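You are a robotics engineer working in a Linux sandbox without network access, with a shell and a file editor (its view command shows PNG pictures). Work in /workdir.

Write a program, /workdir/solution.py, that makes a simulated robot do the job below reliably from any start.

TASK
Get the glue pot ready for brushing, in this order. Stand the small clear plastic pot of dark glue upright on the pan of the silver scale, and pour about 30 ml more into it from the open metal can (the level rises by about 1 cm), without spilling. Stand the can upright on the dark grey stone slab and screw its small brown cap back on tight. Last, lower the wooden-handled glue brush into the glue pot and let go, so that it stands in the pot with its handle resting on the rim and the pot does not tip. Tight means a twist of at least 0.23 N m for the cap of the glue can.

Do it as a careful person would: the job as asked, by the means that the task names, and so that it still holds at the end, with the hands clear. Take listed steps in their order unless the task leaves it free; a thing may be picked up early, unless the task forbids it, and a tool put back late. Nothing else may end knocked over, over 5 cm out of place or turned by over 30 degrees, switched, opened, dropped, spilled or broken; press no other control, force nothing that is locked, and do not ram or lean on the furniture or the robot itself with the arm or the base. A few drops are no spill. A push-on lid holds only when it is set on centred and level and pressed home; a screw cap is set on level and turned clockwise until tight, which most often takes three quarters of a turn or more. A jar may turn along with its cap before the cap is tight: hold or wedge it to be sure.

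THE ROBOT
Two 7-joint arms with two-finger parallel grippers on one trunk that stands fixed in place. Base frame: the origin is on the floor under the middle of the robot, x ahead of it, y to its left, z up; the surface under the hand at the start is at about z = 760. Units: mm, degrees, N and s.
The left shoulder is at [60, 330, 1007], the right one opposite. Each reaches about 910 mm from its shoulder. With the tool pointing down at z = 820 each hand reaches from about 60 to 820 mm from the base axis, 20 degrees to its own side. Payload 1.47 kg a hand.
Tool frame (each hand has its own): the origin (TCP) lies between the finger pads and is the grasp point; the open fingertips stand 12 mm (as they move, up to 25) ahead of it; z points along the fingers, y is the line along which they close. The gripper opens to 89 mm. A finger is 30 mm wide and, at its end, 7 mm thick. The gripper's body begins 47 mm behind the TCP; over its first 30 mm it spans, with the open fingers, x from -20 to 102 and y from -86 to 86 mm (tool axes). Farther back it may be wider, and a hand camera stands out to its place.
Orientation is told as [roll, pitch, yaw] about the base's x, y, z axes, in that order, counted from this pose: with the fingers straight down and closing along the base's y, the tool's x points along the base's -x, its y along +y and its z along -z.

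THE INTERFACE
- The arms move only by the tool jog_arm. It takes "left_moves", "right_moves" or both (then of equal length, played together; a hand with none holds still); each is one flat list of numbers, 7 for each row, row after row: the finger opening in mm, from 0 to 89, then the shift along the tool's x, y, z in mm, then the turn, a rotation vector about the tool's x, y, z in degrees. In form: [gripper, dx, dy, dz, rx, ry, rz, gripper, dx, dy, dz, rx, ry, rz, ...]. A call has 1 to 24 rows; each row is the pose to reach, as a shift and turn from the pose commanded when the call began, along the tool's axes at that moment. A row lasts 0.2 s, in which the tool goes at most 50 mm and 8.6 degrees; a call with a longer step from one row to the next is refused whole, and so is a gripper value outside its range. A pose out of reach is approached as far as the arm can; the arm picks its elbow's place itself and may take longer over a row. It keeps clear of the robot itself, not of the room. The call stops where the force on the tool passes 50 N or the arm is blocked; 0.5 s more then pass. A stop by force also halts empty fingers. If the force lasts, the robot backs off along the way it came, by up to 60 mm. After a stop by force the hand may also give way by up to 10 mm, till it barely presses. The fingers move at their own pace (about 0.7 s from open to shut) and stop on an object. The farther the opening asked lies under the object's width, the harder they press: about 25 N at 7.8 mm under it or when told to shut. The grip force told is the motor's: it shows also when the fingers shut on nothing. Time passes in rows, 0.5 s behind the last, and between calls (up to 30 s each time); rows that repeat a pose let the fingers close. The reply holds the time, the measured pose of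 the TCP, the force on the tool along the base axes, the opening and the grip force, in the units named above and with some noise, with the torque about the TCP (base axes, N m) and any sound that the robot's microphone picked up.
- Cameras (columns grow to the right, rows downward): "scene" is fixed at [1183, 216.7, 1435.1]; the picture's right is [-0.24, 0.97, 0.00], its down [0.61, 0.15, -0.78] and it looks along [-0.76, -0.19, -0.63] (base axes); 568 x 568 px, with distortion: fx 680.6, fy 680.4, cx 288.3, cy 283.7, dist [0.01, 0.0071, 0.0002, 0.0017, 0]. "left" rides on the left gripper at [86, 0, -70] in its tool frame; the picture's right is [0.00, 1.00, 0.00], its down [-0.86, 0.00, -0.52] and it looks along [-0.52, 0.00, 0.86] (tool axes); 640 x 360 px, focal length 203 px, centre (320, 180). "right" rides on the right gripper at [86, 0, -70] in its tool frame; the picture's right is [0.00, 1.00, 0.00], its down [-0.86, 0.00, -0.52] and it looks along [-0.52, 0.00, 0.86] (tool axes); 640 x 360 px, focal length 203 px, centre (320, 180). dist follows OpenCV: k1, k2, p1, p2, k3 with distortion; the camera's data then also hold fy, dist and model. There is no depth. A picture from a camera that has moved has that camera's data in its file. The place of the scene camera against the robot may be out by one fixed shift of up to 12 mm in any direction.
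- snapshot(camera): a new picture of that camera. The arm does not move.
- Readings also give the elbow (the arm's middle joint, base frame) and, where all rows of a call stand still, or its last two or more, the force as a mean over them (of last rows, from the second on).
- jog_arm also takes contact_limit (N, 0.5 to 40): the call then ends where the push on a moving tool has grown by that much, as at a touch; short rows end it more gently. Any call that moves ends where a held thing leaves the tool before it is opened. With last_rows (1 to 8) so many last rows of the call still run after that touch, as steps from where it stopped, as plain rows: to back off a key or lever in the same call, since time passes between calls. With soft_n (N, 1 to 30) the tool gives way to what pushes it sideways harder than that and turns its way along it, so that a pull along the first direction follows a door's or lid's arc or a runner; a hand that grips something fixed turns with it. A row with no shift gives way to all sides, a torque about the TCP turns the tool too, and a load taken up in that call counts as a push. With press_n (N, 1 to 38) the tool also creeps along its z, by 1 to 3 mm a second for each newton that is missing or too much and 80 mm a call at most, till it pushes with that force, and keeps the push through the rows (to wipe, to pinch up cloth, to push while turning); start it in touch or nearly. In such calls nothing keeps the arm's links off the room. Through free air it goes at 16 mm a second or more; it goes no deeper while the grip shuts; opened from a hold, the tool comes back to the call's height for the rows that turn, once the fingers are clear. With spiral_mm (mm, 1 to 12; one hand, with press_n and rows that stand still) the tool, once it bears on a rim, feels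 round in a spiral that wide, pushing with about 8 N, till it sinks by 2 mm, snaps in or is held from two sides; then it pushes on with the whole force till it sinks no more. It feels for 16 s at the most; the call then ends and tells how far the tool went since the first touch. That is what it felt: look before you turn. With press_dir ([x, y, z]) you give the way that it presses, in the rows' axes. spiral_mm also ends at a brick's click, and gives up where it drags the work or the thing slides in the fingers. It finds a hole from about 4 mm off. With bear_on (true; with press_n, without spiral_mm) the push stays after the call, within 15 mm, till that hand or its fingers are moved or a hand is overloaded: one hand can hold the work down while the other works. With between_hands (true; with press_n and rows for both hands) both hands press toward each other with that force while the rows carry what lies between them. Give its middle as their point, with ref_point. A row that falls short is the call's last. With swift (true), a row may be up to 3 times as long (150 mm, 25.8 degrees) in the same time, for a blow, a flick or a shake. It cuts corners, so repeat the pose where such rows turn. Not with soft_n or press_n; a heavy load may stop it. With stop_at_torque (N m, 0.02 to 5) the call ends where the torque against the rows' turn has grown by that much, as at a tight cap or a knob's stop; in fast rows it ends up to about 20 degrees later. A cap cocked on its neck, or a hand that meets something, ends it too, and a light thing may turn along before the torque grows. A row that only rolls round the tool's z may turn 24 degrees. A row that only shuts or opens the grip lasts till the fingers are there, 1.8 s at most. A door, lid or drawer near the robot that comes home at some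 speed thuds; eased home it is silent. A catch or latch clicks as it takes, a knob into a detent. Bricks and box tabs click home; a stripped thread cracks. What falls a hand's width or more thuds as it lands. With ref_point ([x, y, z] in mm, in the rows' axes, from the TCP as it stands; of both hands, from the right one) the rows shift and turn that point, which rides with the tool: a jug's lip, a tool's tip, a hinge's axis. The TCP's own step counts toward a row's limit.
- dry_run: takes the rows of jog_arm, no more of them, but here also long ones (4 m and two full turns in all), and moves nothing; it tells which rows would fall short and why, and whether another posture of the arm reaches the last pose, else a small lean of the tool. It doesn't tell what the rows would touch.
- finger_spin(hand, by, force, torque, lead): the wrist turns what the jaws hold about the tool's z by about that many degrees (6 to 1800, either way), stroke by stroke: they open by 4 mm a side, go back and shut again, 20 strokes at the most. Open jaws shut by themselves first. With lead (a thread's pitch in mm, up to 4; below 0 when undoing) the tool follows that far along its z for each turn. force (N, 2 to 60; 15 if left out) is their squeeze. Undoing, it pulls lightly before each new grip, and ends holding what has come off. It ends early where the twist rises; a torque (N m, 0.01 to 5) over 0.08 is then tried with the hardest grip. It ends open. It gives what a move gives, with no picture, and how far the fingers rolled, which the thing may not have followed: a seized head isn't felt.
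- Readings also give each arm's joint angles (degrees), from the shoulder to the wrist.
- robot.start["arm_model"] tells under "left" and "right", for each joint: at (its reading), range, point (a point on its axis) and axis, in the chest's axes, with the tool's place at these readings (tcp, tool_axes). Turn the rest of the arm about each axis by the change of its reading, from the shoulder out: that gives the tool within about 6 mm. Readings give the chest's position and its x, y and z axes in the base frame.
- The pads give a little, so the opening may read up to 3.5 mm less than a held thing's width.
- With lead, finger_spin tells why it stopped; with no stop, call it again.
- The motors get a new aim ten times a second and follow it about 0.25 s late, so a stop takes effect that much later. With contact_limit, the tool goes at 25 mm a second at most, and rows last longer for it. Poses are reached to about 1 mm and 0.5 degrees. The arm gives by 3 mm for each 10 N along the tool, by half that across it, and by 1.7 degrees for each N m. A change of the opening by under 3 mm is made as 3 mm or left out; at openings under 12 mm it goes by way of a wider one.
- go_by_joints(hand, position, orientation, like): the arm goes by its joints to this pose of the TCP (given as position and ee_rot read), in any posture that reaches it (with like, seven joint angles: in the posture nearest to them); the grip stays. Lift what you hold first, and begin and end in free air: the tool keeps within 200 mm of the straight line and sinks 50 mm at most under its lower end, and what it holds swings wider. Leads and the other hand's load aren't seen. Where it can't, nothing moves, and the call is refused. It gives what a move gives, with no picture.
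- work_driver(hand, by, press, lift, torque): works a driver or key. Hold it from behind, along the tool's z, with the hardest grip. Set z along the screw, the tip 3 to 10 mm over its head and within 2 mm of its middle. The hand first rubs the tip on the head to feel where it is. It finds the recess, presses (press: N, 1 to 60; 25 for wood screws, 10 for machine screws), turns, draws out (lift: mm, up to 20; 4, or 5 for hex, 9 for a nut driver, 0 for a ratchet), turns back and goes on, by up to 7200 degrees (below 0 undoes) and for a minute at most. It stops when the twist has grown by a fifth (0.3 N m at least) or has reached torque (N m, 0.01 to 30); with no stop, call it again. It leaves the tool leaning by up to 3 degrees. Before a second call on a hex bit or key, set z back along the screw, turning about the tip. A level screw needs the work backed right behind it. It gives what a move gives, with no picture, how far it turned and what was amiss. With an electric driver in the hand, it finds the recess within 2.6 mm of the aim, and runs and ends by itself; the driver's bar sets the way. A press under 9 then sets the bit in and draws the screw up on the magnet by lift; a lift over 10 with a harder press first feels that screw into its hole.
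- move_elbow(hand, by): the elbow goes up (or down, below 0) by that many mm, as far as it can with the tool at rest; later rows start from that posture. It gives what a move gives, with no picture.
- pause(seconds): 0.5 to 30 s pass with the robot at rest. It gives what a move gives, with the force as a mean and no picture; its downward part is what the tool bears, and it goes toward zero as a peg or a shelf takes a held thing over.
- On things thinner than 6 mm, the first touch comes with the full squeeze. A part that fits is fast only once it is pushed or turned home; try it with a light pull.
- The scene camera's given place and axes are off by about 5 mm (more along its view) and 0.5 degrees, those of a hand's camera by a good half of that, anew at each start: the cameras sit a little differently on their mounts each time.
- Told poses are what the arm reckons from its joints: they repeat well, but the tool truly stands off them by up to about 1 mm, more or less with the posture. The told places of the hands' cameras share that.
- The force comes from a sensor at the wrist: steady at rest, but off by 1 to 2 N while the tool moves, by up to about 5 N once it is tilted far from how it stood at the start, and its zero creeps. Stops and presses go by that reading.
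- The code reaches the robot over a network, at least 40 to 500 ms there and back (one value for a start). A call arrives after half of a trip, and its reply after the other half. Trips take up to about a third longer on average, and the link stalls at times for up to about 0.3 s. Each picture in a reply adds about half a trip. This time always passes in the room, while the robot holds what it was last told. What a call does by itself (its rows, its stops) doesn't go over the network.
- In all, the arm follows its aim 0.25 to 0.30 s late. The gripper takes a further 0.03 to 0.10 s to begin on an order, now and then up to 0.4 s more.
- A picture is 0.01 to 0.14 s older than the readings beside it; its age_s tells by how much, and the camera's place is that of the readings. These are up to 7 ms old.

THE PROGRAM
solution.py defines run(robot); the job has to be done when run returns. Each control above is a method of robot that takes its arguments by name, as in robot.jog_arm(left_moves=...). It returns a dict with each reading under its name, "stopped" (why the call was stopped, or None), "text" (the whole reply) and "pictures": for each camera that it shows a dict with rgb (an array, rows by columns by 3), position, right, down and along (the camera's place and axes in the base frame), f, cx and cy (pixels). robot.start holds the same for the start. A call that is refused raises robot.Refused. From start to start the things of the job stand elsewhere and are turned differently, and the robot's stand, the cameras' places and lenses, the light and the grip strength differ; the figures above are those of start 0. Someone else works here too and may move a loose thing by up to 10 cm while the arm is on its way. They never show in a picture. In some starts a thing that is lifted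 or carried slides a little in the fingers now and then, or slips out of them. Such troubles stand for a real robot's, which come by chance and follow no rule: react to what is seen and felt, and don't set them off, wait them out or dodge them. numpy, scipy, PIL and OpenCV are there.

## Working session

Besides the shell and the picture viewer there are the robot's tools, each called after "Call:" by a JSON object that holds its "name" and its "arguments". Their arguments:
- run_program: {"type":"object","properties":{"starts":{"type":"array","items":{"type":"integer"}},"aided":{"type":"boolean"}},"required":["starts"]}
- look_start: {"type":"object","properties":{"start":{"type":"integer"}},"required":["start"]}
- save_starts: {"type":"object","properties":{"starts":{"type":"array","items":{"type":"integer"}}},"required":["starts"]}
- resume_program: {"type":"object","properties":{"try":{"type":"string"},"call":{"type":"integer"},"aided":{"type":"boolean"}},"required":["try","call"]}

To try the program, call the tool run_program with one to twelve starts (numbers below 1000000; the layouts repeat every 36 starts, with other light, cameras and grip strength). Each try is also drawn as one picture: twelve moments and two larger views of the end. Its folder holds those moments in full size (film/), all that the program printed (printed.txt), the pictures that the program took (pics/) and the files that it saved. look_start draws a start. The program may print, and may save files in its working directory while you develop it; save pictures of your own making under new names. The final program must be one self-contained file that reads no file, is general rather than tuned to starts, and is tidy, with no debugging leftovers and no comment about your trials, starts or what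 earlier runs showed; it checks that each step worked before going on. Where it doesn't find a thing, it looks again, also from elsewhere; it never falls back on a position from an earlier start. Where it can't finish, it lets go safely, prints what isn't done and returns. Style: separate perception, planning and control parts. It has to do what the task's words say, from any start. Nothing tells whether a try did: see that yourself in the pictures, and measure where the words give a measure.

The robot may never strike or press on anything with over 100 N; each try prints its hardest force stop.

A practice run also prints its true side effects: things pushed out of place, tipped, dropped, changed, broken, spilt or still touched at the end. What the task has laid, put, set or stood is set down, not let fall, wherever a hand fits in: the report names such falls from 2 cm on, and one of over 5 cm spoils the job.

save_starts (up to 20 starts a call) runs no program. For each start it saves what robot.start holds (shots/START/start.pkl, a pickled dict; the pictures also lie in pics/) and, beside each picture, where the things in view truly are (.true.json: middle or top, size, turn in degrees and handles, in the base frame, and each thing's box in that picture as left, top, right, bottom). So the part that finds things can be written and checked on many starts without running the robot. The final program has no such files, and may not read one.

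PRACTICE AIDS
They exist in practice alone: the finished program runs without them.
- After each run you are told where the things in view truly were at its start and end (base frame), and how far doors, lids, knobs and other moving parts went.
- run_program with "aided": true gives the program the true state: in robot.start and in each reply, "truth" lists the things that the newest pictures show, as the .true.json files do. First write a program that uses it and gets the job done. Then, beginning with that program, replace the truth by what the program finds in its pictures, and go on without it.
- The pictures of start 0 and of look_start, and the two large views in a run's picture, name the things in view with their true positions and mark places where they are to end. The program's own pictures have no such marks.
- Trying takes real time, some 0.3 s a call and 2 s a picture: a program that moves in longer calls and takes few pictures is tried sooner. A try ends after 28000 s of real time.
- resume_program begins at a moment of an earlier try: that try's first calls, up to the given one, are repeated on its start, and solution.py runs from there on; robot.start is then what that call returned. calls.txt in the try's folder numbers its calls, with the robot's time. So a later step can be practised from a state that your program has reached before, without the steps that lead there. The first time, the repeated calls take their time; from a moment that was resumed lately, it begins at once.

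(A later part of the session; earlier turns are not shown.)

```bash
cd /workdir; cat src/p1_perception.py
```

```text
# ======================================================================================
# Perception
# ======================================================================================

Part = namedtuple("Part", "cue points normals low high depth")
"""A convex upright prism of one colour cue; depth is how far in from its outline that holds."""
Thing = namedtuple("Thing", "name parts step turns least")
"""Its parts, the search step, the turns to try, and the least score that counts as seen."""
Sighting = namedtuple("Sighting", "pose score")


def disc(cue, radius, low, high, middle=(0, 0)):
    normals = heading(np.arange(0, 360, 15.0))[:, :2]
    return Part(cue, radius * normals + middle, normals, low, high, 0.45 * radius)


def block(cue, half, low, high, middle=(0, 0)):
    points, normals = [], []
    for axis, side in itertools.product((0, 1), (-1, 1)):
        count = 8 if half[1 - axis] >= 0.7 * half[axis] else 2
        for along in np.linspace(-0.8, 0.8, count + 2)[1:-1] * (1.0 if count == 2 else 1.25):
            points.append(np.roll([side, along], axis) * half + middle)
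            normals.append(np.roll([side, 0], axis))
    return Part(cue, np.array(points), np.array(normals), low, high, min(0.8 * min(half), 16))


POT = Thing("glue pot", [disc("glue", 32, 2, 23)], 6, [0], 0.4)
CAN = Thing("can", [disc("black", 15, CAN_HEIGHT, CAN_HEIGHT)], 4, [0], 0.4)
CAP = Thing("cap", [disc("brown", CAP_RADIUS, 0, CAP_HEIGHT)], 5, [0], 0.4)
SLAB = Thing("slab", [block("stone", (99, 99), 22, 27)], 12, range(0, 90, 9), 0.35)
SCALE = Thing("scale", [block("silver", SCALE_HALF, 15, 18)], 12, range(0, 180, 9), 0.35)
BUTTON = Thing("tare button", [disc("dim", 11, 19, 19)], 3, [0], 0.15)
BRUSH = Thing("brush", [block("grey", (12, 4.5), 3, 7), block("wood", (61, 6), 2, 9, (73, 0))],
              4, range(0, 360, 4), 0.25)


class View:
    """A picture with its camera, and maps of colour cues taken relative to the table top."""

    def __init__(self, picture, tool=None, gap=None, mount=CAMERA_IN_TOOL):
        self.picture, self.tool, self.gap = picture, tool, gap
        self.place = np.array(picture["position"]) if tool is None else point_of(tool, mount)
        self.axes = np.array([picture["right"], picture["down"], picture["along"]], float)
        self.rgb = picture["rgb"].astype(np.float32) + 2
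        self.cues = self._cues()
        if tool is not None:
            hidden = self._own_hand()
            for cue in self.cues.values():
                cue[hidden] = np.nan

    def _cues(self):
        red, green, blue = np.moveaxis(self.rgb, -1, 0)
        tan = (red > 1.08 * green) & (red < 1.7 * green) & (green > 1.2 * blue) & (green > 60)
        table = np.median(self.rgb[tan], 0) if tan.sum() > 500 else np.float32([225, 175, 105])
        red, light, blue = np.moveaxis(np.log(self.rgb / table), -1, 0)
        cool = blue - red
        redness = red - light + 0.33 * cool  # nil for the table, for grey and for any blend of them
        grey, not_scarlet = ramp(cool, 0.15, 0.45), ramp(redness, 0.46, 0.38)
        return {
            "glue": ramp(light, -0.25, -0.85) * ramp(cool, 0.55, 0.35) * not_scarlet,
            "black": ramp(light, -0.9, -1.7) * ramp(redness, 0.25, 0.15),
            "brown": ramp(redness, 0.025, 0.12) * not_scarlet,
            "stone": grey * ramp(light, 0.05, -0.15),
            "silver": grey * ramp(light, -0.65, -0.3),
            "grey": grey,
            "dim": ramp(light, -0.2, -0.8),
            "wood": ramp(3 * redness - light, 0.0, 0.8) * (1 - grey),
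        }

    def _own_hand(self):
        """Mask of the pixels that the camera's own gripper may cover."""
        mask = np.zeros(self.rgb.shape[:2], np.uint8)
        mask[332:] = 1
        half, share = self.gap / 2, self.gap / 89
        tip = 25 - 12 * share ** 3
        finger = grid([-16, 16], [half, half + 9], [tip - 44, tip])
        link = np.vstack([grid([-19, 19], [half + 2, half + 21], [tip - 42]),
                          grid([-19, 19], [0.6 * half, 54 + 34 * share], [-58])])
        for corners, side in itertools.product((finger, link), (-1, 1)):
            outline = self.project(point_of(self.tool, corners * [1, side, 1]))
            cv2.fillConvexPoly(mask, cv2.convexHull(np.int32(np.round(outline))), 1)
        return cv2.dilate(mask, np.ones((3, 3), np.uint8)) > 0

    def project(self, points):
        picture = self.picture
        x, y, depth = np.moveaxis((points - self.place) @ self.axes.T, -1, 0)
        x, y = (np.where(depth > 5, part / np.maximum(depth, 5), 5.0) for part in (x, y))
        if picture.get("dist") is not None:
            k1, k2, p1, p2, k3 = picture["dist"]
            r2 = np.minimum(x * x + y * y, 1.0)
            gain = 1 + r2 * (k1 + r2 * (k2 + r2 * k3))
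            x, y = (x * gain + 2 * p1 * x * y + p2 * (r2 + 2 * x * x),
                    y * gain + 2 * p2 * x * y + p1 * (r2 + 2 * y * y))
        return vector(picture["f"] * x + picture["cx"] - 0.5,
                      (picture.get("fy") or picture["f"]) * y + picture["cy"] - 0.5)

    def sample(self, image, points):
        """Values of an image of this view at points in space; NaN outside it."""
        column, row = np.moveaxis(self.project(points), -1, 0)
        return map_coordinates(image, [row, column], order=1, cval=np.nan)

    def pixel_size(self, place):
        return np.linalg.norm(place - self.place) / self.picture["f"]


def refine(score_of, start, span, rounds):
    """Climbs a score on shrinking grids; score_of takes rows of parameters and the grid's scale."""
    best = np.array(start, float)
    steps = grid(*[np.linspace(-1, 1, 7) if width else [0.0] for width in span])
    for scale in 0.55 ** np.arange(rounds):
        trials = best + steps * span * scale
        scores = score_of(trials, scale)
        best = trials[scores >= scores.max() - 1e-3].mean(0)
    return best


def camera_offset(views):
    """How far a hand's camera sits from its told place, in tool axes, by its open fingers."""
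    def edge_contrast(view, offsets):
        half, light = view.gap / 2, np.log(view.rgb.mean(-1))
        edges = [((-15, half, -21), (-15, half, 7), (-1, -1, 0)),
                 ((-11, half, 11.5), (10, half, 11.5), (0, -1, 1)),
                 ((15, half + 2.5, 11), (15, half + 6, 11), (1, 0, 1)),
                 ((15, half + 7, -3), (15, half + 7, 7), (1, 1, 0)),
                 ((15, half + 8, -21), (15, half + 8, -9), (1, 1, 0))]
        total = 0.0
        for (start, end, outward), side in itertools.product(edges, (-1, 1)):
            points = np.linspace(start, end, 8) + np.multiply.outer([-1, -0.4, 0.4, 1], outward)[:, None]
            values = view.sample(light, point_of(view.tool, points * [1, side, 1])
                                 - (offsets @ view.tool.axes.T)[:, None, None])
            total += np.clip(values[:, 2:].mean(1) - values[:, :2].mean(1), -1, 2).mean(1)
        return total

    def score_of(offsets, _=None):
        return sum(edge_contrast(view, offsets) for view in views)

    coarse = grid(*[np.arange(-7, 7.1, 1.4)] * 3)
    return refine(score_of, coarse[score_of(coarse).argmax()], [1.5] * 3, 4)


def contrast(view, part, poses, reach):
    """For each pose: how much stronger the part's cue is inside its outline than outside."""
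    eye = rotate(inverse(poses.axes), view.place - poses.place)
    facing = ((eye[:, None, :2] - part.points) * part.normals).sum(-1) > 0
    reach = min(max(reach, 2.2 * view.pixel_size(poses.place.mean(0))), part.depth)
    rings = part.points + reach * np.multiply.outer([-1, -0.4, 0.4, 1], part.normals)
    local = vector(rings[..., 0], rings[..., 1], np.where(facing, part.low, part.high)[:, None])
    points = poses.place[:, None, None] + local @ inverse(poses.axes)[:, None]
    values = view.sample(view.cues[part.cue], points)
    step = values[:, :2].mean(1) - values[:, 2:].mean(1)
    return np.nansum(step, 1) / np.maximum((~np.isnan(step)).sum(1), 0.6 * len(part.points))


def match(views, thing, poses, reach):
    """How well a thing at each pose agrees with each view, from 0 to 1."""
    scores = np.array([[contrast(view, part, poses, reach) for part in thing.parts] for view in views])
    return (scores.mean(1) + scores.min(1)) / 2


def standing(parameters, level):
    x, y, yaw = np.moveaxis(np.asarray(parameters, float), -1, 0)
    return Pose(vector(x, y, level), turn(UP, yaw))


def find_standing(views, thing, level, near=None, within=None):
    """The best sighting of a thing that stands on a level, near a place or anywhere in reach."""
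    if near is None:
        places = grid(np.arange(290, 960, thing.step), np.arange(-470, 470, thing.step))
    else:
        places = near[:2] + grid(*[np.arange(-within, within + 1, thing.step)] * 2)
    first = thing.parts[0]
    reaches = np.abs((first.points * first.normals).sum(1))
    probes = heading(np.arange(0, 360, 45.0)) * [[[0.6 * reaches.min()]], [[1.5 * reaches.max()]]]
    probes = vector(*places.T, level + first.high)[:, None, None] + probes
    values = np.sort(np.nan_to_num([view.sample(view.cues[first.cue], probes) for view in views]))
    promise = values[:, :, 0].mean(-1) - (values[:, :, 1].mean(-1) + values[:, :, 1, -2]) / 2
    likely = places[np.argsort(-np.maximum(promise, 0).sum(0))[:120]]
    trials = np.array([(*place, yaw) for place in likely for yaw in thing.turns])

    def score_of(rows, scale):
        return match(views, thing, standing(rows, level), 1.6 * thing.step * scale).mean(0)

    spin = thing.turns[1] if len(thing.turns) > 1 else 0
    best = refine(score_of, trials[score_of(trials, 1).argmax()], [thing.step, thing.step, spin], 6)
    scores = match(views, thing, standing(best[None], level), 1.6 * thing.step)[:, 0]
    return Sighting(standing(best, level), np.sort(scores)[-2:].mean())


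def facing_display(views, scale):
    """Of a scale's two possible poses, the one that has the tare button in its place."""
    poses = [scale, Pose(scale.place, scale.axes @ turn(UP, 180))]
    scores = [find_standing(views, BUTTON, TABLE, point_of(pose, TARE_BUTTON), 9).score for pose in poses]
    return poses[int(np.argmax(scores))]


def find_held(views, thing, tool, grasped, slides, sinks, pivots):
    """Where a thing sits in the tool after moving between the pads: along x, along z, about y."""
    def in_tool(rows):
        pivot = turn([0, 1, 0], rows[..., 3])
        return Pose(rotate(pivot, grasped.place + rows[..., :3]), pivot @ grasped.axes)

    def score_of(rows, scale):
        return match(views, thing, composed(tool, in_tool(rows)), 1.6 * thing.step * scale).mean(0)

    trials = grid(slides, [0.0], sinks, pivots)
    spin = pivots[1] - pivots[0] if len(pivots) > 1 else 0
    best = refine(score_of, trials[score_of(trials, 1).argmax()], [4, 2, 4, spin], 6)
    return Sighting(in_tool(best), score_of(best[None], 1)[0])


FONT = """
..+####+... ....+++.... ..++###+... ..++###+... .....+##+.. .########+.
.+######+.. ..+####.... .+#######+. .+#######.. ....+###+.. .###++#+#+.
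.###..+##.. .+#####.... .###..+##+. +##+..+##+. ...++###+.. .##+.......
+##+...##+. .++.+##.... +##+...###. ++++...##+. ...++###+.. .##+.......
+##....##+. ....+##.... .......##+. .......##+. ..+#+++#+.. .##+.++....
+##....##+. ....+##.... ......+##+. ......+#+.. .+#++++#+.. +#######+..
+##....###. ....+##.... .....+##+.. ...+####... .+#+..+#+.. +########+.
+##....###. ....+##.... ....+###... ...++###+.. +++...+#+.. +##+...###.
+##....##+. ....+##.... ...+##+.... ......+##+. +++..+##+.. .......+##.
+##....##+. ....+##.... ..+##+..... .......+##. ##########+ .......+##+
+##+...##+. ....+##.... .+##+...... +#+....+##. +#########+ .++....+##.
.###..+##.. ....+##+... +###+.++++. +##+..+##+. ......##+.. +##+..+##+.
.+######+.. .+########+ +#########. .+#######+. ......##+.. .########..
..+####+... .+########+ +#########. ..+####+... ......##+.. ..+####+...

...+####... ##########. ..+++##++.. ..+#####+.. ...........
..#######.. +#########. .+#######+. .+#######+. ...........
.+##+.+##+. ......+##+. .+##...###. .##+..+###. ...........
.##+...++.. ......+##.. .##+...+##. +##+...+##. ..+++++.+++
+##........ .....+##+.. .##+...+##. +##+...+##. .+#####+##+
+##+++++... .....##+... ..##+.+##+. +##+...+##+ .###..+###+
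+########.. ....+##.... ..+#####+.. +###+.+###+ +##+...+##+
+###..+##+. ....##+.... ..##++###+. .+########+ +##+...+##+
+##+...+##. ...+##+.... .##+...+##. ..+###++##+ +##....+##+
+##....+##. ...###..... .##+...+##+ .......+##. +##....+##+
+##+...+##. ..+###..... .##+...+##+ .+++...+##. +##+...+##+
.###..+##+. ..+##+..... .###...+##. .###++###+. .###+.+###+
.+#######.. ..+##...... .+###++##+. .+######+.. .+########+
..+####++.. ..###...... ..+#####+.. ..++##++... ..+##+..##+
........... ........... ........... ........... .......+##+
........... ........... ........... ........... .##+...+##.
........... ........... ........... ........... .+###+###+.
........... ........... ........... ........... ..+####++..
"""


def glyph_images():
    """The display's signs 0 to 9 and g, at two pixels a millimetre."""
    images = []
    for rows in FONT.strip().split("\n\n"):
        for glyph in zip(*(row.split() for row in rows.splitlines())):
            ink = np.float32([[".+#".index(mark) / 2 for mark in row] for row in glyph])
            ink = np.pad(ink, ((1, 19 - len(ink)), (0, 0)))
            images.append(cv2.GaussianBlur(cv2.resize(ink, None, fx=2, fy=2), (0, 0), 0.7))
    return images


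def read_display(view, scale):
    """The grams that the scale shows, or None where they can't be read."""
    across, down = np.meshgrid(np.arange(-52, 52, 0.5), np.arange(-30, 30, 0.5))
    points = point_of(scale, DISPLAY_MIDDLE + vector(-down, -across, 0))
    image = np.nan_to_num(view.sample(view.rgb[..., 1], points))
    paper = cv2.morphologyEx(cv2.GaussianBlur(image, (0, 0), 1), cv2.MORPH_CLOSE, np.ones((15, 15)))
    ink = np.clip(1 - image / (paper + 1), 0, 1).astype(np.float32)
    fits = np.array([cv2.dilate(cv2.matchTemplate(ink, glyph, cv2.TM_CCOEFF_NORMED), np.ones((3, 3)))
                     for glyph in glyph_images()])
    digit, unit = fits[:10].max(0), fits[10]
    total = unit[:, 78:] + digit[:, 44:-34] + digit[:, 22:-56]
    row, column = np.unravel_index(total.argmax(), total.shape)
    cells = fits[:10, row][:, [column, column + 22, column + 44]]
    inked = [ink[row + 2:row + 30, left + 2:left + 20].mean() for left in (column, column + 44)]
    if inked[0] < 0.25 * inked[1]:
        cells = cells[:, 1:]
    if cells.max(0).min() < 0.7:
        return None
    return int("".join(str(figure) for figure in cells.argmax(0)))


Obstacle = namedtuple("Obstacle", "pose half radius top")
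"""An upright box with rounded corners, from the floor to its top."""


class Bench:
    """Where the things of the job were last seen. A thing's origin is the middle of its foot."""

    def __init__(self):
        self.pot = self.can = self.scale = self.slab = self.brush = None

    @property
    def pan(self):
        return Pose(point_of(self.scale, PAN_MIDDLE), self.scale.axes)

    def level_at(self, place):
        for pose, half, top in ((self.scale, SCALE_HALF, PAN_TOP), (self.slab, SLAB_HALF, SLAB_TOP)):
            if pose is not None and rests_within(place, pose, half):
                return top
        return TABLE

    def obstacles(self, *without):
        shapes = {"pot": ((0, 0), POT_RADIUS, POT_HEIGHT), "can": ((0, 0), CAN_RADIUS, CAN_HEIGHT + 4),
                  "scale": (SCALE_HALF, 0, PAN_TOP - TABLE), "slab": (SLAB_HALF, 0, SLAB_TOP - TABLE),
                  "brush": ((-BRUSH_TIP[0], 0), BRUSH_RADIUS - 2, 2 * BRUSH_RADIUS)}
        poses = {name: getattr(self, name) for name in shapes if name not in without}
        return [Obstacle(pose, *shapes[name][:2], pose.place[2] + shapes[name][2])
                for name, pose in poses.items() if pose is not None]


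def rests_within(place, pose, half, margin=0.0):
    local = rotate(inverse(pose.axes), place - pose.place)
    return bool(np.all(np.abs(local[:2]) <= np.array(half) - margin))
```

```bash
cd /workdir; cat src/p2_planning.py
```

```text
# ======================================================================================
# Planning
# ======================================================================================

FREE_HEIGHT = TABLE + 290  # a tool up here is over everything on the table
WRIST_BEHIND_TCP, WRIST_REACH = 247.0, 660.0
TRIALS = 1500
RANDOM = np.random.default_rng(0)

LOOKOUTS = {  # a free hand rests at its first one
    "left": [Pose(vector(480, 250, 1160), tool_axes(0, 8, 180)),
             Pose(vector(500, 60, 1150), tool_axes(-15, 15, 180)),
             Pose(vector(370, 100, 1120), tool_axes(0, -5, 180))],
    "right": [Pose(vector(390, -370, 1140), tool_axes(25, 5, 180)),
              Pose(vector(520, -260, 1130), tool_axes(10, 12, 180)),
              Pose(vector(370, -200, 1120), tool_axes(0, -5, 180))],
}


def grasp(offset, tilt, roll=0.0):
    """How a thing sits in a tool that has taken it at an offset from its origin."""
    return seen_from(Pose(vector(*offset), tool_axes(0, tilt, roll)), Pose(np.zeros(3), np.eye(3)))


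POT_GRASP = grasp((0, 0, 42), 0, 180)
CAN_GRASP = grasp((-5, 0, 80), 75)
CAN_BRACE = grasp((-7, 0, 55), 82)
BRUSH_GRASP = grasp((78, 0, 26.5), 0)
CAP_OFFSET = (-4.5, 0, 30.5)
STROKE = 50.0  # how far one stroke turns the cap
BRUSH_LEAN = 39.0  # at which the handle just meets the rim

Reach = namedtuple("Reach", "arm joints other_arm")
"""An arm, how it stands, and the balls that cover the other one."""
Route = namedtuple("Route", "pick way postures")
"""The index of the chosen alternative, and by name its poses and the arm's joints at them."""


class Setback(Exception):
    """A step went wrong in a way that another go may put right."""


class Arm:
    """The kinematics and bulk of one arm, for many postures at a time."""

    def __init__(self, model, chest):
        self.zero = np.array(model["at"])
        self.low, self.high = np.array(model["range"]).T
        self.points = point_of(chest, model["point"])
        self.shoulder = self.points[0]
        axes = rotate(chest.axes, model["axis"])
        self.axes = axes / np.linalg.norm(axes, axis=1, keepdims=True)
        self.crosses = np.array([np.cross(np.eye(3), axis) for axis in self.axes])
        tool = Rotation.from_matrix(np.transpose(model["tool_axes"])).as_matrix()
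        self.tool = composed(chest, Pose(np.array(model["tcp"]), tool))

    def bearing(self, place):
        return azimuth_of(place - self.shoulder)

    def raised(self, pose, height=FREE_HEIGHT):
        """A tool pose lifted to free air, and drawn in as far as the arm's length asks."""
        place = vector(pose.place[..., 0], pose.place[..., 1], np.maximum(pose.place[..., 2], height))
        wrist = place - WRIST_BEHIND_TCP * pose.axes[..., 2] - self.shoulder
        excess = spacing(wrist, 0) - np.sqrt(np.maximum(WRIST_REACH ** 2 - wrist[..., 2] ** 2, 0))
        return Pose(place - heading(azimuth_of(wrist)) * np.maximum(excess, 0)[..., None], pose.axes)

    def forward(self, joints):
        """The tool's poses, and each joint's point and axis."""
        angles = np.radians(joints - self.zero).T[..., None, None]
        axes, shift = np.broadcast_to(np.eye(3), (len(joints), 3, 3)), 0.0
        points, directions = [], []
        for point, axis, cross, angle in zip(self.points, self.axes, self.crosses, angles):
            points.append(axes @ point + shift)
            directions.append(axes @ axis)
            axes = axes @ (np.eye(3) + np.sin(angle) * cross + (1 - np.cos(angle)) * (cross @ cross))
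            shift = points[-1] - axes @ point
        return composed(Pose(shift, axes), self.tool), np.stack(points, 1), np.stack(directions, 1)

    def solve(self, goal, joints, rounds):
        """Joints that reach the goal poses with least motion, and by how much they miss."""
        for remaining in range(rounds, -1, -1):
            tool, points, directions = self.forward(joints)
            twist = Rotation.from_matrix(goal.axes @ inverse(tool.axes)).as_rotvec()
            error = np.hstack([goal.place - tool.place, 200 * twist])
            if not remaining:
                return joints, np.linalg.norm(error, axis=1)
            rates = np.dstack([np.cross(directions, tool.place[:, None] - points), 200 * directions])
            damped = inverse(rates) @ rates + 100 * np.eye(6)
            change = np.degrees(rates @ np.linalg.solve(damped, error[..., None]))[..., 0]
            change *= np.minimum(1, 25 / (np.abs(change).max(1, keepdims=True) + 1e-9))
            joints = np.clip(joints + change, self.low, self.high)

    def balls(self, joints, gap):
        """Centres and radii of balls that cover the hand and the forearm; the elbow comes last."""
        half, share = gap / 2, gap / 89
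        pairs = [(x, half + 4, 18 - 12 * share ** 3, 7) for x in (-8, 8)]
        pairs += [(0, half + 9, -25, 16), (0, 42 + 34 * share, -45 - 25 * share ** 2, 13),
                  (0, 27, -72, 27), (0, 20, -105, 33)]
        hand = np.array([(x, side * y, z, radius) for x, y, z, radius in pairs for side in (-1, 1)]
                        + [(-42, 0, -102, 23), (93, 0, -87, 21), (0, 0, -140, 46), (0, 0, -185, 45)])
        tool, points, directions = self.forward(joints)
        elbow, wrist = points[:, 3], points[:, 4]
        forearm = directions[:, 4] * ((elbow - wrist) * directions[:, 4]).sum(1, keepdims=True)
        links = [wrist + side * 35 * directions[:, 5] for side in (-1, 1)]
        links += [wrist + part * forearm for part in (0.25, 0.5, 0.75)] + [elbow]
        centres = np.hstack([tool.place[:, None] + hand[:, :3] @ inverse(tool.axes), np.stack(links, 1)])
        return centres, np.r_[hand[:, 3], 48, 48, 52, 52, 52, 85]


def roominess(centres, radii, obstacles, other_arm):
    """How much room each posture leaves; the slim parts of the hand need less than the links."""
    bulky = radii >= 45
    room = np.where(bulky, centres[..., 2] - TABLE, np.inf)
    for pose, half, radius, top in obstacles:
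        beside = np.abs((centres - pose.place) @ pose.axes[:, :2]) - half
        beside = np.linalg.norm(np.maximum(beside, 0), axis=-1) + np.minimum(beside.max(-1), 0) - radius
        above = centres[..., 2] - top
        outside = np.hypot(np.maximum(beside, 0), np.maximum(above, 0))
        room = np.minimum(room, outside + np.minimum(np.maximum(beside, above), 0))
    others, other_radii = other_arm
    apart = (centres ** 2).sum(-1)[..., None] + (others ** 2).sum(-1) - 2 * centres @ others.T
    room = np.minimum(room, (np.sqrt(np.abs(apart)) - other_radii).min(-1) - 10) - radii
    return np.where(bulky, room, 10 + 2 * room).min(-1)


def best_route(reach, way, obstacles, cost=0.0, gap=89.0, regroup=True):
    """Picks, among alternative ways, the one that the arm can follow with most room to spare.

    With regroup the arm goes to the first pose by its joints, in any posture; else it jogs there.
    """
    arm = reach.arm
    way = {name: Pose(np.broadcast_to(place, (TRIALS, 3)), np.broadcast_to(axes, (TRIALS, 3, 3)))
           for name, (place, axes) in way.items()}

    def ease(postures):
        centres, radii = arm.balls(postures, gap)
        margin = np.minimum(postures - arm.low, arm.high - postures).min(1)
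        sagging = np.maximum(arm.shoulder[2] + 15 - centres[:, -1, 2], 0)
        room = roominess(centres, radii, obstacles, reach.other_arm)
        return np.minimum(np.minimum(room, 2 * margin), 50) - sagging

    def by_joints(goal, postures):
        blend = RANDOM.uniform(0, 1.5, (TRIALS, 1)).clip(0, 1)
        seeds = postures + blend * (0.9 * RANDOM.uniform(arm.low, arm.high, (TRIALS, 7)) - postures)
        reached, miss = arm.solve(goal, seeds, 30)
        eases = [ease(postures + share * (reached - postures)) for share in np.linspace(0.2, 1, 7)]
        travel = np.abs(reached - postures).max(1)
        return reached, np.min(eases, 0) - 0.03 * travel - 100 * np.maximum(miss - 1, 0)

    def by_jogging(goal, postures):
        begin = arm.forward(postures)[0]
        shift = goal.place - begin.place
        twist = Rotation.from_matrix(inverse(begin.axes) @ goal.axes).as_rotvec(degrees=True)
        lengths = np.maximum(np.linalg.norm(shift, axis=1) / 45, np.linalg.norm(twist, axis=1) / 10)
        steps, eases = int(np.median(lengths)) + 1, []
        for share in np.arange(1, steps + 1) / steps:
            before = postures
            postures, miss = arm.solve(Pose(begin.place + share * shift, begin.axes @ turn(twist, share)), before, 3)
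            jerk = np.maximum(np.abs(postures - before).max(1) - 12, 0)
            eases.append(ease(postures) - 2 * jerk - 100 * np.maximum(miss - 1, 0))
        return postures, np.min(eases, 0)

    alive, postures, trail = np.arange(TRIALS), np.tile(reach.joints, (TRIALS, 1)), {}
    worst, total = np.full(TRIALS, np.inf), np.zeros(TRIALS)
    for legs, (name, goal) in enumerate(way.items(), 1):
        travel = by_joints if regroup and legs == 1 else by_jogging
        postures, eased = travel(Pose(goal.place[alive], goal.axes[alive]), postures)
        trail[name] = dict(zip(alive, postures))
        worst[alive], total[alive] = np.minimum(worst[alive], eased), total[alive] + eased
        keep = np.argsort((cost - worst - total / legs)[alive])[:max(3 * len(alive) // 4, 300)]
        alive, postures = alive[keep], postures[keep]
    pick = alive[0]
    if worst[pick] < -10:
        raise Setback("no way for the arm with room enough")
    best_route.last = worst[pick], total[pick] / legs
    return Route(pick, {name: Pose(pose.place[pick], pose.axes[pick]) for name, pose in way.items()},
                 {name: trail[name][pick] for name in way})


def spread(low, high):
    return RANDOM.uniform(low, high, TRIALS)


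def upright(place, azimuth):
    return Pose(place, turn(UP, azimuth))


def backed(tool, by, up=0.0):
    """A tool pose drawn back level, against the way its fingers point, and lifted."""
    return shifted(tool, up * UP - by * heading(azimuth_of(tool.axes[..., 2])))


def viewpoints(target, azimuth, elevation, distance, swivel):
    """Tool poses, camera toward the arm's side, that show a target from a direction."""
    toward = -(heading(azimuth) * np.cos(np.radians(elevation))[:, None]
               + UP * np.sin(np.radians(elevation))[:, None])
    facing = azimuth + 180 + swivel
    ahead = np.degrees(np.arctan2((toward * heading(facing)).sum(1), -toward[:, 2]))
    axes = tool_axes(facing, ahead - 20, 180)
    return Pose(target - toward * distance[:, None] - axes @ CAMERA_IN_TOOL, axes)


def plan_rest(reach, bench, lookout):
    return best_route(reach, {"enter": lookout}, bench.obstacles())


def pot_spot(bench):
    return point_of(bench.pan, [-10, -10, 0])


def plan_pot(reach, bench):
    """From above, a carry that passes over the can only where it lies in the way."""
    taking, setting, spot = spread(-40, 130), spread(-20, 60), pot_spot(bench)
    in_way = spacing(np.linspace(bench.pot.place, spot, 20), bench.can.place).min() < 95
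    height = TABLE + (CAN_HEIGHT + 40 if in_way else 50)
    take = carrying(upright(bench.pot.place, taking), POT_GRASP)
    put = carrying(upright(spot, setting), POT_GRASP)
    way = {"enter": reach.arm.raised(take), "look": shifted(take, 150 * UP), "take": take,
           "lift": shifted(take, (height - bench.pot.place[2]) * UP),
           "over": shifted(put, (height - spot[2]) * UP), "put": put, "clear": shifted(put, 90 * UP)}
    way["leave"] = reach.arm.raised(put)
    return best_route(reach, way, bench.obstacles("pot"), 0.1 * np.abs(taking) + 0.1 * np.abs(setting))


def pouring(pot, azimuth, tilt):
    """The can's pose, tipped to the right of an azimuth, with its lip over the pot."""
    height = np.interp(tilt, [0, 30, 45, 60, 75, 90, 110], [150, 125, 92, 70, 55, 36, 30])
    aside = np.interp(tilt, [0, 30, 45], [90, 35, 10])
    lip = pot + (POT_HEIGHT + height) * UP + aside * heading(azimuth + 90)
    axes = turn(heading(azimuth), tilt) @ turn(UP, azimuth)
    return Pose(lip - rotate(axes, [0, -NECK_RADIUS, CAN_HEIGHT]), axes)


def overhead(can):
    """The can's pose at the height at which it passes over the pot."""
    return Pose(vector(can.place[..., 0], can.place[..., 1], PAN_TOP + POT_HEIGHT + 60), can.axes)


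def can_spot(bench, left, right):
    """The place on the slab nearest to its middle that both arms reach with ease."""
    room = SLAB_HALF[0] - CAN_RADIUS - 8
    offsets = grid(np.linspace(-room, room, 25), np.linspace(-room, room, 25), [SLAB_TOP - TABLE])
    places = point_of(bench.slab, offsets)
    stretch = (np.maximum(spacing(places, left.shoulder) - 760, 0) ** 2
               + np.maximum(spacing(places, right.shoulder) - 785, 0) ** 2)
    return places[np.argmin(stretch + 0.05 * spacing(offsets, 0) ** 2)]


def setting_way(arm, spot, in_tool):
    can = upright(spot, arm.bearing(spot) + spread(-10, 40))
    put = carrying(can, in_tool)
    return {"over": carrying(overhead(can), in_tool), "put": put, "clear": backed(put, 70),
            "leave": arm.raised(backed(put, 70))}


def plan_can(reach, bench, spot):
    """From the side, in a posture that lasts through pouring and setting down; also the pour's azimuth."""
    can = upright(bench.can.place, reach.arm.bearing(bench.can.place) + spread(-15, 40))
    azimuth = spread(-10, 35)
    take = carrying(can, CAN_GRASP)
    way = {"enter": reach.arm.raised(backed(take, 90)), "look": backed(take, 70, 45),
           "level": backed(take, 65), "take": take, "lift": carrying(overhead(can), CAN_GRASP),
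           "beside": carrying(overhead(pouring(bench.pot.place, azimuth, 0)), CAN_GRASP)}
    for index, tilt in enumerate((0, 45, 90, 110, 45, 0)):
        way[f"pour {index}"] = carrying(pouring(bench.pot.place, azimuth, tilt), CAN_GRASP)
    way["rise"] = way["beside"]
    route = best_route(reach, way | setting_way(reach.arm, spot, CAN_GRASP), bench.obstacles("can"))
    return route, azimuth[route.pick]


def plan_setting(reach, bench, spot, in_tool):
    return best_route(reach, setting_way(reach.arm, spot, in_tool), bench.obstacles("can"), regroup=False)


def plan_reading(reach, bench):
    """A view of the display from the right, under the pouring hand."""
    side = azimuth_of(bench.scale.axes[:, 0]) + spread(-125, -95)
    distance, swivel = spread(235, 290), spread(-75, -10)
    look = viewpoints(point_of(bench.scale, DISPLAY_MIDDLE), side, spread(38, 47), distance, swivel)
    way = {"enter": reach.arm.raised(backed(look, 40)), "look": look}
    return best_route(reach, way, bench.obstacles("can"), 0.1 * distance)


def plan_cap(reach, bench, cap):
    """Fingers at a slant, so that the camera looks straight down on cap and mouth; also the grasp."""
    tilt, mouth = spread(38, 52), bench.can.place + CAN_HEIGHT * UP
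    in_tool = grasp(CAP_OFFSET, tilt)
    take = carrying(upright(cap, reach.arm.bearing(cap) + spread(-25, 35)), in_tool)
    middle = reach.arm.bearing(mouth) + spread(-15, 15)
    begin, end = (carrying(upright(mouth, middle + side * STROKE / 2), in_tool) for side in (1, -1))
    way = {"enter": reach.arm.raised(take), "look": shifted(take, 110 * UP), "take": take,
           "lift": reach.arm.raised(take, begin.place[:, 2] + 30), "hover": backed(begin, 50, 30),
           "begin": begin, "end": end, "again": begin, "last": end, "leave": reach.arm.raised(backed(end, 50))}
    route = best_route(reach, way, bench.obstacles("can"), np.abs(tilt - 42), gap=55)
    return route, grasp(CAP_OFFSET, tilt[route.pick])


def plan_brace(reach, bench):
    """The other hand's hold low on the can."""
    can = upright(bench.can.place, reach.arm.bearing(bench.can.place) + spread(-15, 40))
    take = carrying(can, CAN_BRACE)
    way = {"enter": reach.arm.raised(backed(take, 120)), "look": backed(take, 75, 70),
           "level": backed(take, 65), "take": take}
    return best_route(reach, way, bench.obstacles("can"))


def brush_pose(tip, facing, tilt, roll):
    """The brush with its tip at a place, as a tool with that azimuth, tilt and roll would hold it."""
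    axes = tool_axes(facing, tilt, roll) @ BRUSH_GRASP.axes
    return Pose(tip - rotate(axes, BRUSH_TIP), axes)


def dipping_way(arm, pot, in_tool):
    """The brush goes in leaning, till its tip is at the far wall and its handle at the rim."""
    facing, tilt = arm.bearing(pot) + spread(-25, 25), spread(65, 90)
    roll = np.degrees(np.arccos(np.cos(np.radians(BRUSH_LEAN)) / np.sin(np.radians(tilt))))
    roll *= RANDOM.choice([-1, 1], TRIALS)
    leaning = heading(azimuth_of(tool_axes(facing, tilt, roll)[..., 0]))
    tips = {"above": pot + 105 * UP, "rim": pot + 78 * UP, "put": pot + 8 * UP - 22 * leaning}
    way = {name: carrying(brush_pose(tip, facing, tilt, roll), in_tool) for name, tip in tips.items()}
    way["clear"] = shifted(way["put"], -70 * way["put"].axes[..., 2])
    way["leave"] = arm.raised(way["clear"])
    return way


def plan_brush(reach, bench):
    """From above; then the brush hangs near the pot, where the other camera can see it."""
    take, pot = carrying(bench.brush, BRUSH_GRASP), bench.pot.place
    facing = reach.arm.bearing(pot) + spread(-15, 15)
    show = brush_pose(pot + 125 * UP - 50 * heading(facing), facing, 85, 0)
    way = {"enter": reach.arm.raised(take), "look": shifted(take, 130 * UP), "take": take,
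           "lift": reach.arm.raised(take), "show": carrying(show, BRUSH_GRASP)}
    way["half"] = Pose(way["lift"].place, tool_axes(facing / 2, 45))
    way["show"] = way.pop("show")
    return best_route(reach, way | dipping_way(reach.arm, pot, BRUSH_GRASP), bench.obstacles("brush"), gap=40)


def plan_dip(reach, bench, in_tool):
    way = dipping_way(reach.arm, bench.pot.place, in_tool)
    return best_route(reach, way, bench.obstacles("brush"), gap=40, regroup=False)


def plan_side_view(reach, bench, tool):
    """A view of the other hand's fingers from their side."""
    aside, elevation = spread(-25, 25), spread(20, 45)
    distance, swivel = spread(270, 340), spread(-30, 30)
    look = viewpoints(point_of(tool, [-35, 0, 21]), azimuth_of(tool.axes[:, 2]) + 90 + aside,
                      elevation, distance, swivel)
    cost = 0.2 * (np.abs(aside) + np.abs(swivel) + elevation) + 0.1 * distance
    return best_route(reach, {"enter": look}, bench.obstacles("brush"), cost)


class Dosing:
    """Chooses short pours, each from what the one before it gave."""

    EMPTY_CAN = 240.0
    FLOW = 0.6  # grams in one row, for each degree of tilt past the brink
    DRAIN = 17.0  # grams that move the brink by one degree
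    RAMP_ROWS = 1.5

    def __init__(self, can_weight):
        self.brink = self.brink_for(can_weight / 0.00981 - self.EMPTY_CAN) - 4
        self.flowing = False

    @staticmethod
    def brink_for(millilitres):
        """The tilt at which that much glue reaches the can's lip."""
        x, y, z = grid(np.arange(-42, 43, 3.0), np.arange(-42, 43, 3.0), np.arange(2.5, CAN_HEIGHT, 3)).T
        inside = np.hypot(x, y) < np.interp(z, [122, 150], [41.5, 15])
        tilts = np.radians(np.arange(110.0, 30.0, -1))
        heights = np.outer(np.cos(tilts), z[inside] - CAN_HEIGHT) - np.outer(np.sin(tilts), x[inside] - 15)
        return np.interp(millilitres, 0.027 * (heights < 0).sum(1), np.degrees(tilts))

    def next_pour(self, missing):
        """The tilt to go to and the number of rows to stay there."""
        portion = missing if self.flowing and missing < 14 else min(0.6 * missing, 16)
        head = np.clip(portion / (self.FLOW * (4 + self.RAMP_ROWS)), 1.8, 3.5)
        rows = np.clip(round(portion / (self.FLOW * head) - self.RAMP_ROWS), 1, 6 if self.flowing else 4)
        return self.brink + head, int(rows)

    def note(self, tilt, rows, gained):
        self.brink = tilt - gained / (self.FLOW * (rows + self.RAMP_ROWS)) + gained / self.DRAIN
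        self.flowing |= gained > 1
```

```bash
cd /workdir/dev; cat build.sh; cat tq1.py; cat tp3.py; cat base.py; cat summ.py; cat ctl.py
```

```text
cd /workdir/src; cat p*.py > /workdir/dev/sol.py
from tp3 import *
import sol
np.set_printoptions(precision=0)
def setup(s):
    d=L(f'/workdir/shots/{s}/start.pkl'); T=truths(s); chest=Pose(np.array(d['chest position']),np.array(d['chest axes']).T)
    A={h:Arm(d['arm_model'][h],chest) for h in('left','right')}; Q={h:np.array(d[h+'_joint angles']) for h in A}
    b=Bench(); P=lambda k: standing([*T[k][0][:2],T[k][1]],TABLE); b.pot,b.can,b.scale,b.slab=P('glue pot'),P('can'),P('scale'),P('slab')
    return A,Q,b,P
def sim(s,verbose):
    A,Q,b,P=setup(s); G={'left':89,'right':89}; out=f'{s:2d}'
    def R(h):
        o='left' if h=='right' else 'right'; c,r=A[o].balls(Q[o][None],G[o]); return Reach(A[h],Q[h],(c[0],r))
    def rep(n,h,f,at,extra=lambda r:''):
        nonlocal out
        t0=time.time()
        try: r=f()
        except Setback: out+=f' |{n} FAIL'; raise
        rt=r if isinstance(r,Route) else r[0]; Q[h]=rt.postures[at]; w,m=best_route.last; out+=f' |{n} {w:3.0f}/{m:2.0f}'
        if verbose: print(n,round(w),round(m),list(rt.postures.values())[0],Q[h],extra(r),round(time.time()-t0,1))
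        return r
    az=lambda p: round(float(azimuth_of(p.axes[:,2])))
    try:
        rep('L','left',lambda:plan_rest(R('left'),b,LOOKOUTS['left'][0]),'enter'); rep('R','right',lambda:plan_rest(R('right'),b,LOOKOUTS['right'][0]),'enter')
        rep('pot','left',lambda:plan_pot(R('left'),b),'leave',lambda r:(azimuth_of(-r.way['take'].axes[:,0]),azimuth_of(-r.way['put'].axes[:,0]))); b.pot=Pose(pot_spot(b),np.eye(3)); spot=can_spot(b,A['left'],A['right'])
        r,paz=rep('can','left',lambda:plan_can(R('left'),b,spot),'pour 2',lambda r:(az(r[0].way['take']),r[1]))
        rep('read','right',lambda:plan_reading(R('right'),b),'look',lambda r:(r.way['look'].place-point_of(b.scale,DISPLAY_MIDDLE),azimuth_of(-r.way['look'].axes[:,0])))
        Q['right']=A['right'].solve(LOOKOUTS['right'][0],Q['right'][None],30)[0][0]; Q['left']=r.postures['rise']
        rep('set','left',lambda:plan_setting(R('left'),b,spot,CAN_GRASP),'leave',lambda r:az(r.way['put'])); b.can=Pose(spot,np.eye(3))
        rep('L','left',lambda:plan_rest(R('left'),b,LOOKOUTS['left'][0]),'enter'); b.brush=P('brush'); mid=Pose(point_of(b.brush,[49,0,0]),b.brush.axes); br=b.brush; b.brush=mid
        r,_=rep('cap','left',lambda:plan_cap(R('left'),b,P('cap').place),'hover',lambda r:(az(r[0].way['take']),az(r[0].way['begin']),np.degrees(np.arccos(-r[0].way['take'].axes[2,2])))); G['left']=37
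        rep('brace','right',lambda:plan_brace(R('right'),b),'enter',lambda r:az(r.way['take'])); Q['left']=r.postures['leave']; G['left']=89
        rep('R','right',lambda:plan_rest(R('right'),b,LOOKOUTS['right'][0]),'enter'); rep('L','left',lambda:plan_rest(R('left'),b,LOOKOUTS['left'][0]),'enter'); b.brush=br
        Q['left']=A['left'].solve(Pose(vector(380,420,1140),tool_axes(0,8,180)),Q['left'][None],30)[0][0]
        r=rep('brush','right',lambda:plan_brush(R('right'),b),'show',lambda r:az(r.way['show'])); G['right']=12
        rep('view','left',lambda:plan_side_view(R('left'),b,r.way['show']),'enter',lambda r:r.way['enter'].place)
        rep('dip','right',lambda:plan_dip(R('right'),b,BRUSH_GRASP),'leave',lambda r:(az(r.way['put']),azimuth_of(r.way['put'].axes[:,0])))
    except Setback: pass
    print(out,flush=True)
for s in eval(sys.argv[1]): sim(s,len(sys.argv)>2)
from tp1 import *
def truths(s):
    T=truth(s); c=lambda k,key='centre': np.array(T[k][key])
    return {'glue pot':(c('glue pot'),0,360),'can':(c('refill can of glue'),0,360),'cap':(c('cap of the glue can'),0,360),
      'slab':(c('granite slab_top','top'),T['granite slab_top']['yaw'],90),'scale':(c('glue scale pan_top','top')-[18,0,0],0,180),'brush':(c('glue brush')-[49,0,0],0,360)}
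ALL=[(POT,TABLE),(MOUTH,TABLE+166),(CAP,TABLE),(SLAB,TABLE),(SCALE,TABLE),(BRUSH,TABLE)]
if __name__=='__main__':
  cams=sys.argv[1]; S=eval(sys.argv[2]) if len(sys.argv)>2 else range(36)
  for s in S:
    d=L(f'/workdir/shots/{s}/start.pkl'); V=[]; t0=time.time()
    for h in('left','right'):
        if h[0] in cams: V.append(mk(d,h,camera_offset([mk(d,h)])))
    if 's' in cams: V.append(View(d['pictures']['scene']))
    T=truths(s); o=f'{s:2d} '
    for th,lv in ALL:
        r=find_standing(V,th,lv); c,yaw,per=T[th.name]; e=(r.pose.place-c)[:2]; dy=(azimuth_of(r.pose.axes[:,0])-yaw+per/2)%per-per/2
        bad='*' if np.abs(e).max()>12 or (len(th.turns)>1 and abs(dy)>8) else ' '
        o+=f'{bad}{th.name[-4:]} {e[0]:5.1f},{e[1]:5.1f}'+(f',{dy:4.0f}' if len(th.turns)>1 else '')+f' {r.score:.2f}|'
    print(o,round(time.time()-t0,1),flush=True)
import numpy as np, cv2, pickle, json
from scipy.spatial.transform import Rotation as Rot
R0=np.diag([-1.,1.,-1.])
def rot_of(rpy): return Rot.from_euler('xyz',rpy,degrees=True).as_matrix()@R0
def rpy_of(R): return Rot.from_matrix(R@R0).as_euler('xyz',degrees=True)
def rv(axis,deg):
    a=np.array(axis,float); return Rot.from_rotvec(a/np.linalg.norm(a)*np.radians(deg)).as_matrix()
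def tool(az,tilt,roll=0):
    "tilt from straight down toward azimuth az; camera on the upper side when roll=0"
    return rv([0,0,1],az)@rv([0,1,0],-tilt)@R0@rv([0,0,1],180+roll)
class Kin:
    def __init__(s,m,chest):
        s.q0=np.array(m['at']); s.rng=np.array(m['range']); s.P=np.array(m['point'])+chest; s.A=np.array(m['axis']); s.A/=np.linalg.norm(s.A,axis=1)[:,None]
        s.tcp=np.array(m['tcp'])+chest; s.R=np.array(m['tool_axes']).T
    def fk(s,q):
        R=np.eye(3); t=np.zeros(3); P=[];A=[]
        for i in range(7):
            P.append(R@s.P[i]+t); A.append(R@s.A[i])
            r=Rot.from_rotvec(s.A[i]*np.radians(q[i]-s.q0[i])).as_matrix()
            t=t+R@(s.P[i]-r@s.P[i]); R=R@r
        return R@s.tcp+t,R@s.R,np.array(P),np.array(A)
    def ik(s,p,R,q,it=60):
        q=np.array(q,float)
        for k in range(it):
            pp,RR,P,A=s.fk(q)
            e=np.r_[p-pp,200*Rot.from_matrix(R@RR.T).as_rotvec()]
            if np.linalg.norm(e)<0.3: break
            J=np.vstack([np.cross(A,pp-P).T,200*A.T])
            dq=np.degrees(J.T@np.linalg.solve(J@J.T+100*np.eye(6),e))
            dq*=min(1,15/np.abs(dq).max())
            q=np.clip(q+dq,s.rng[:,0],s.rng[:,1])
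        return q,np.linalg.norm(e)
def proj(pic,X):
    X=np.asarray(X,float); d=X-pic['position']; z=d@pic['along']; x=d@pic['right']/z; y=d@pic['down']/z
    if 'dist' in pic and pic['dist'] is not None:
        k1,k2,p1,p2,k3=pic['dist']; r2=x*x+y*y; g=1+k1*r2+k2*r2*r2+k3*r2**3
        x,y=x*g+2*p1*x*y+p2*(r2+2*x*x),y*g+p1*(r2+2*y*y)+2*p2*x*y
    return np.stack([pic['f']*x+pic['cx'],pic.get('fy',pic['f'])*y+pic['cy']],-1)
def planeview(pic,o,u,v,ur,vr,sc=3,grid=20):
    U,V=np.meshgrid(np.arange(ur[0],ur[1],1/sc),np.arange(vr[0],vr[1],1/sc))
    m=proj(pic,np.array(o)+U[...,None]*np.array(u)+V[...,None]*np.array(v)).astype(np.float32)
    im=cv2.remap(pic['rgb'][:,:,::-1].copy(),m[...,0],m[...,1],cv2.INTER_CUBIC)
    if grid:
        ov=im.copy()
        for a in range(int(np.ceil(ur[0]/grid))*grid,int(ur[1]),grid):
            x=int((a-ur[0])*sc); cv2.line(ov,(x,0),(x,im.shape[0]),(0,255,0),1); cv2.putText(im,str(a),(x+1,10),0,0.35,(0,0,255),1); cv2.putText(ov,str(a),(x+1,10),0,0.35,(0,0,255),1)
        for a in range(int(np.ceil(vr[0]/grid))*grid,int(vr[1]),grid):
            y=int((a-vr[0])*sc); cv2.line(ov,(0,y),(im.shape[1],y),(0,255,0),1); cv2.putText(im,str(a),(1,y-2),0,0.35,(0,0,255),1); cv2.putText(ov,str(a),(1,y-2),0,0.35,(0,0,255),1)
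        im=cv2.addWeighted(im,0.7,ov,0.3,0)
    return im
def L(p): return pickle.load(open(p,'rb'))
def track(K,q,p,R,n=20):
    p0,Ra,_,_=K.fk(q); w=Rot.from_matrix(Ra.T@R).as_rotvec()
    for i in range(1,n+1):
        q,e=K.ik(p0+(np.array(p)-p0)*i/n,Ra@Rot.from_rotvec(w*i/n).as_matrix(),q)
    return q,e
def hv(az): return np.array([np.cos(np.radians(az)),np.sin(np.radians(az)),0])
UP=np.array([0,0,1.])
def sheet(run,names,out='/workdir/view/g.png',cols=3,sc=1.0):
    ims=[]
    for n in names:
        im=L(f'/workdir/runs/{run}/{n}.pkl')['pic']['rgb'][:,:,::-1].copy(); im=cv2.resize(im,(int(640*sc),int(360*sc)),interpolation=cv2.INTER_CUBIC); cv2.putText(im,n,(5,20),0,0.6,(0,255,0),2); ims.append(im)
    while len(ims)%cols: ims.append(ims[0]*0)
    cv2.imwrite(out,np.vstack([np.hstack(ims[i:i+cols]) for i in range(0,len(ims),cols)]))
import json,pickle,sys,glob,numpy as np
def truth(s):
    T={}
    for c in ['scene','left','right']:
        for t in json.load(open(f'/workdir/shots/{s}/pics/000_{c}.true.json'))['things']:
            k=t['name']+('_top' if 'top' in t else '')
            T.setdefault(k,dict(t,seen=''))
            if 'box' in t: T[k]['seen']+=c[0]
    return T
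if __name__=='__main__':
  for s in range(36):
    T=truth(s); d=pickle.load(open(f'/workdir/shots/{s}/start.pkl','rb'))
    o=f'{s:2d} '
    for k,n in [('glue pot','pot'),('glue scale pan_top','pan'),('refill can of glue','can'),('granite slab','slab'),('glue brush','br'),('cap of the glue can','cap'),('lid of the glue pot','lid')]:
        t=T.get(k)
        if t is None: o+=f'{n} NONE '; continue
        c=t.get('centre',t.get('top'))
        o+=f"{n} {c[0]:4.0f},{c[1]:4.0f},{c[2]:3.0f} y{t['yaw']:4.0f} {t['seen']:3s}| "
    print(o)
  for s in range(36):
    T=truth(s); d=pickle.load(open(f'/workdir/shots/{s}/start.pkl','rb'))
    print(s,d['left_position'],d['left_ee_rot'],d['right_position'],d['right_ee_rot'],d['chest position'],d['pictures']['scene']['position'],d['pictures']['scene']['f'],d['pictures']['scene']['rgb'].shape,d['pictures']['left']['f'],d['pictures']['right']['f'])
  sz={}
  for s in range(36):
    for k,t in truth(s).items(): sz.setdefault(k,set()).add((tuple(t.get('size',())),tuple(t.get('foot_top_z',()))))
  for k,v in sz.items(): print(k,v)
from base import *
import time
class Bot:
    def __init__(s,robot):
        s.r=robot; s.last=dict(robot.start); s.grip={h:89. if robot.start[h+'_finger_gap']>85 else max(0,robot.start[h+'_finger_gap']-9) for h in('left','right')}
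        s.truth={}; s.upd(robot.start); s.aim={h:s.pose(h) for h in('left','right')}
    def upd(s,o):
        s.last.update(o); s.o=o
        for t in o.get('truth',[]) if isinstance(o.get('truth',[]),list) else o['truth'].get('things',[]):
            s.truth[t['name']+('_top' if 'top' in t else '')]=t
        return o
    def pose(s,h): return np.array(s.last[h+'_position']),rot_of(s.last[h+'_ee_rot'])
    def move(s,h,p=None,R=None,grip=None,step=40,turn=8,hold=0,**kw):
        for _ in range(12):
            p0,Ra=s.aim[h]; pt=p0 if p is None else np.array(p,float); Rt=Ra if R is None else R
            if grip is not None: s.grip[h]=grip
            d=Ra.T@(pt-p0); w=Rot.from_matrix(Ra.T@Rt).as_rotvec(degrees=True)
            n=max(1,int(np.ceil(max(np.linalg.norm(d)/step,np.linalg.norm(w)/turn))))
            rows=[]
            for i in range(min(n+hold,24)):
                f=min(1,(i+1)/n); rows+=[s.grip[h],*(d*f),*(w*f)]
            o=s.upd(s.r.jog_arm(**{h+'_moves':[float(x) for x in rows]},**kw))
            f=min(1,24/n); s.aim[h]=(p0+f*(pt-p0),Ra@Rot.from_rotvec(w*f,degrees=True).as_matrix())
            if o['stopped'] or np.linalg.norm(s.aim[h][0]-s.pose(h)[0])>6: s.aim[h]=s.pose(h)
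            if o['stopped'] or n<=24: break
        pp,RR=s.pose(h)
        print(h,'at',pp,'err',np.round(pp-pt,1),round(np.degrees(Rot.from_matrix(RR.T@Rt).magnitude()),1),'q',s.last[h+'_joint angles'],'F',s.last[h+'_contact_force'],'T',s.last[h+'_ft_torque'],'gap',s.last[h+'_finger_gap'],s.last[h+'_gripper_force'],o['stopped'],'t',o['t'])
        return o
    def snap(s,c,name=None):
        o=s.upd(s.r.snapshot(camera=c)); pic=o['pictures'][c]
        if name: pickle.dump(dict(pic=pic,last={k:v for k,v in s.last.items() if k!='pictures'},truth=dict(s.truth)),open(name+'.pkl','wb'))
        return pic
    def joints(s,h,p,R,like):
        o=s.upd(s.r.go_by_joints(hand=h,position=[float(x) for x in p],orientation=[float(x) for x in rpy_of(R)],like=[float(x) for x in like])); s.aim[h]=(np.array(p,float),R)
        print(h,'joints',s.last[h+'_joint angles'],np.round(like),np.round(s.pose(h)[0]-p,1),o['stopped'],o['t'])
    def wait(s,t): return s.upd(s.r.pause(seconds=t))
    def path(s,h,poses,step=40,turn=8,**kw):
        "poses: (p,R) or (p,R,grip); a repeated pose is one held row"
        seq=[]; p0,Ra=s.aim[h]; g=s.grip[h]
        for w in poses:
            p,R=w[:2]; g=w[2] if len(w)>2 else g; rot=Rot.from_matrix(Ra.T@R).as_rotvec()
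            n=max(1,int(np.ceil(max(np.linalg.norm(p-p0)/step,np.degrees(np.linalg.norm(rot))/turn)-1e-6)))
            seq+=[(p0+(p-p0)*i/n,Ra@Rot.from_rotvec(rot*i/n).as_matrix(),g) for i in range(1,n+1)]; p0,Ra=p,R
        for k in range(0,len(seq),24):
            p0,Ra=s.aim[h]; rows=[]
            for p,R,g in seq[k:k+24]: rows+=[g,*(Ra.T@(p-p0)),*Rot.from_matrix(Ra.T@R).as_rotvec(degrees=True)]
            o=s.upd(s.r.jog_arm(**{h+'_moves':[float(x) for x in rows]},**kw)); s.aim[h]=(p,R); s.grip[h]=g
            if o['stopped']: s.aim[h]=s.pose(h); break
        return o
    def show(s,h,tag=''):
        L=s.last; print(tag,h,L[h+'_position'],L[h+'_ee_rot'],'q',np.round(L[h+'_joint angles']),'F',L[h+'_contact_force'],'T',L[h+'_ft_torque'],'gap',L[h+'_finger_gap'],L[h+'_gripper_force'],(L.get('stopped') or '')[:90],'t',L['t'])
```

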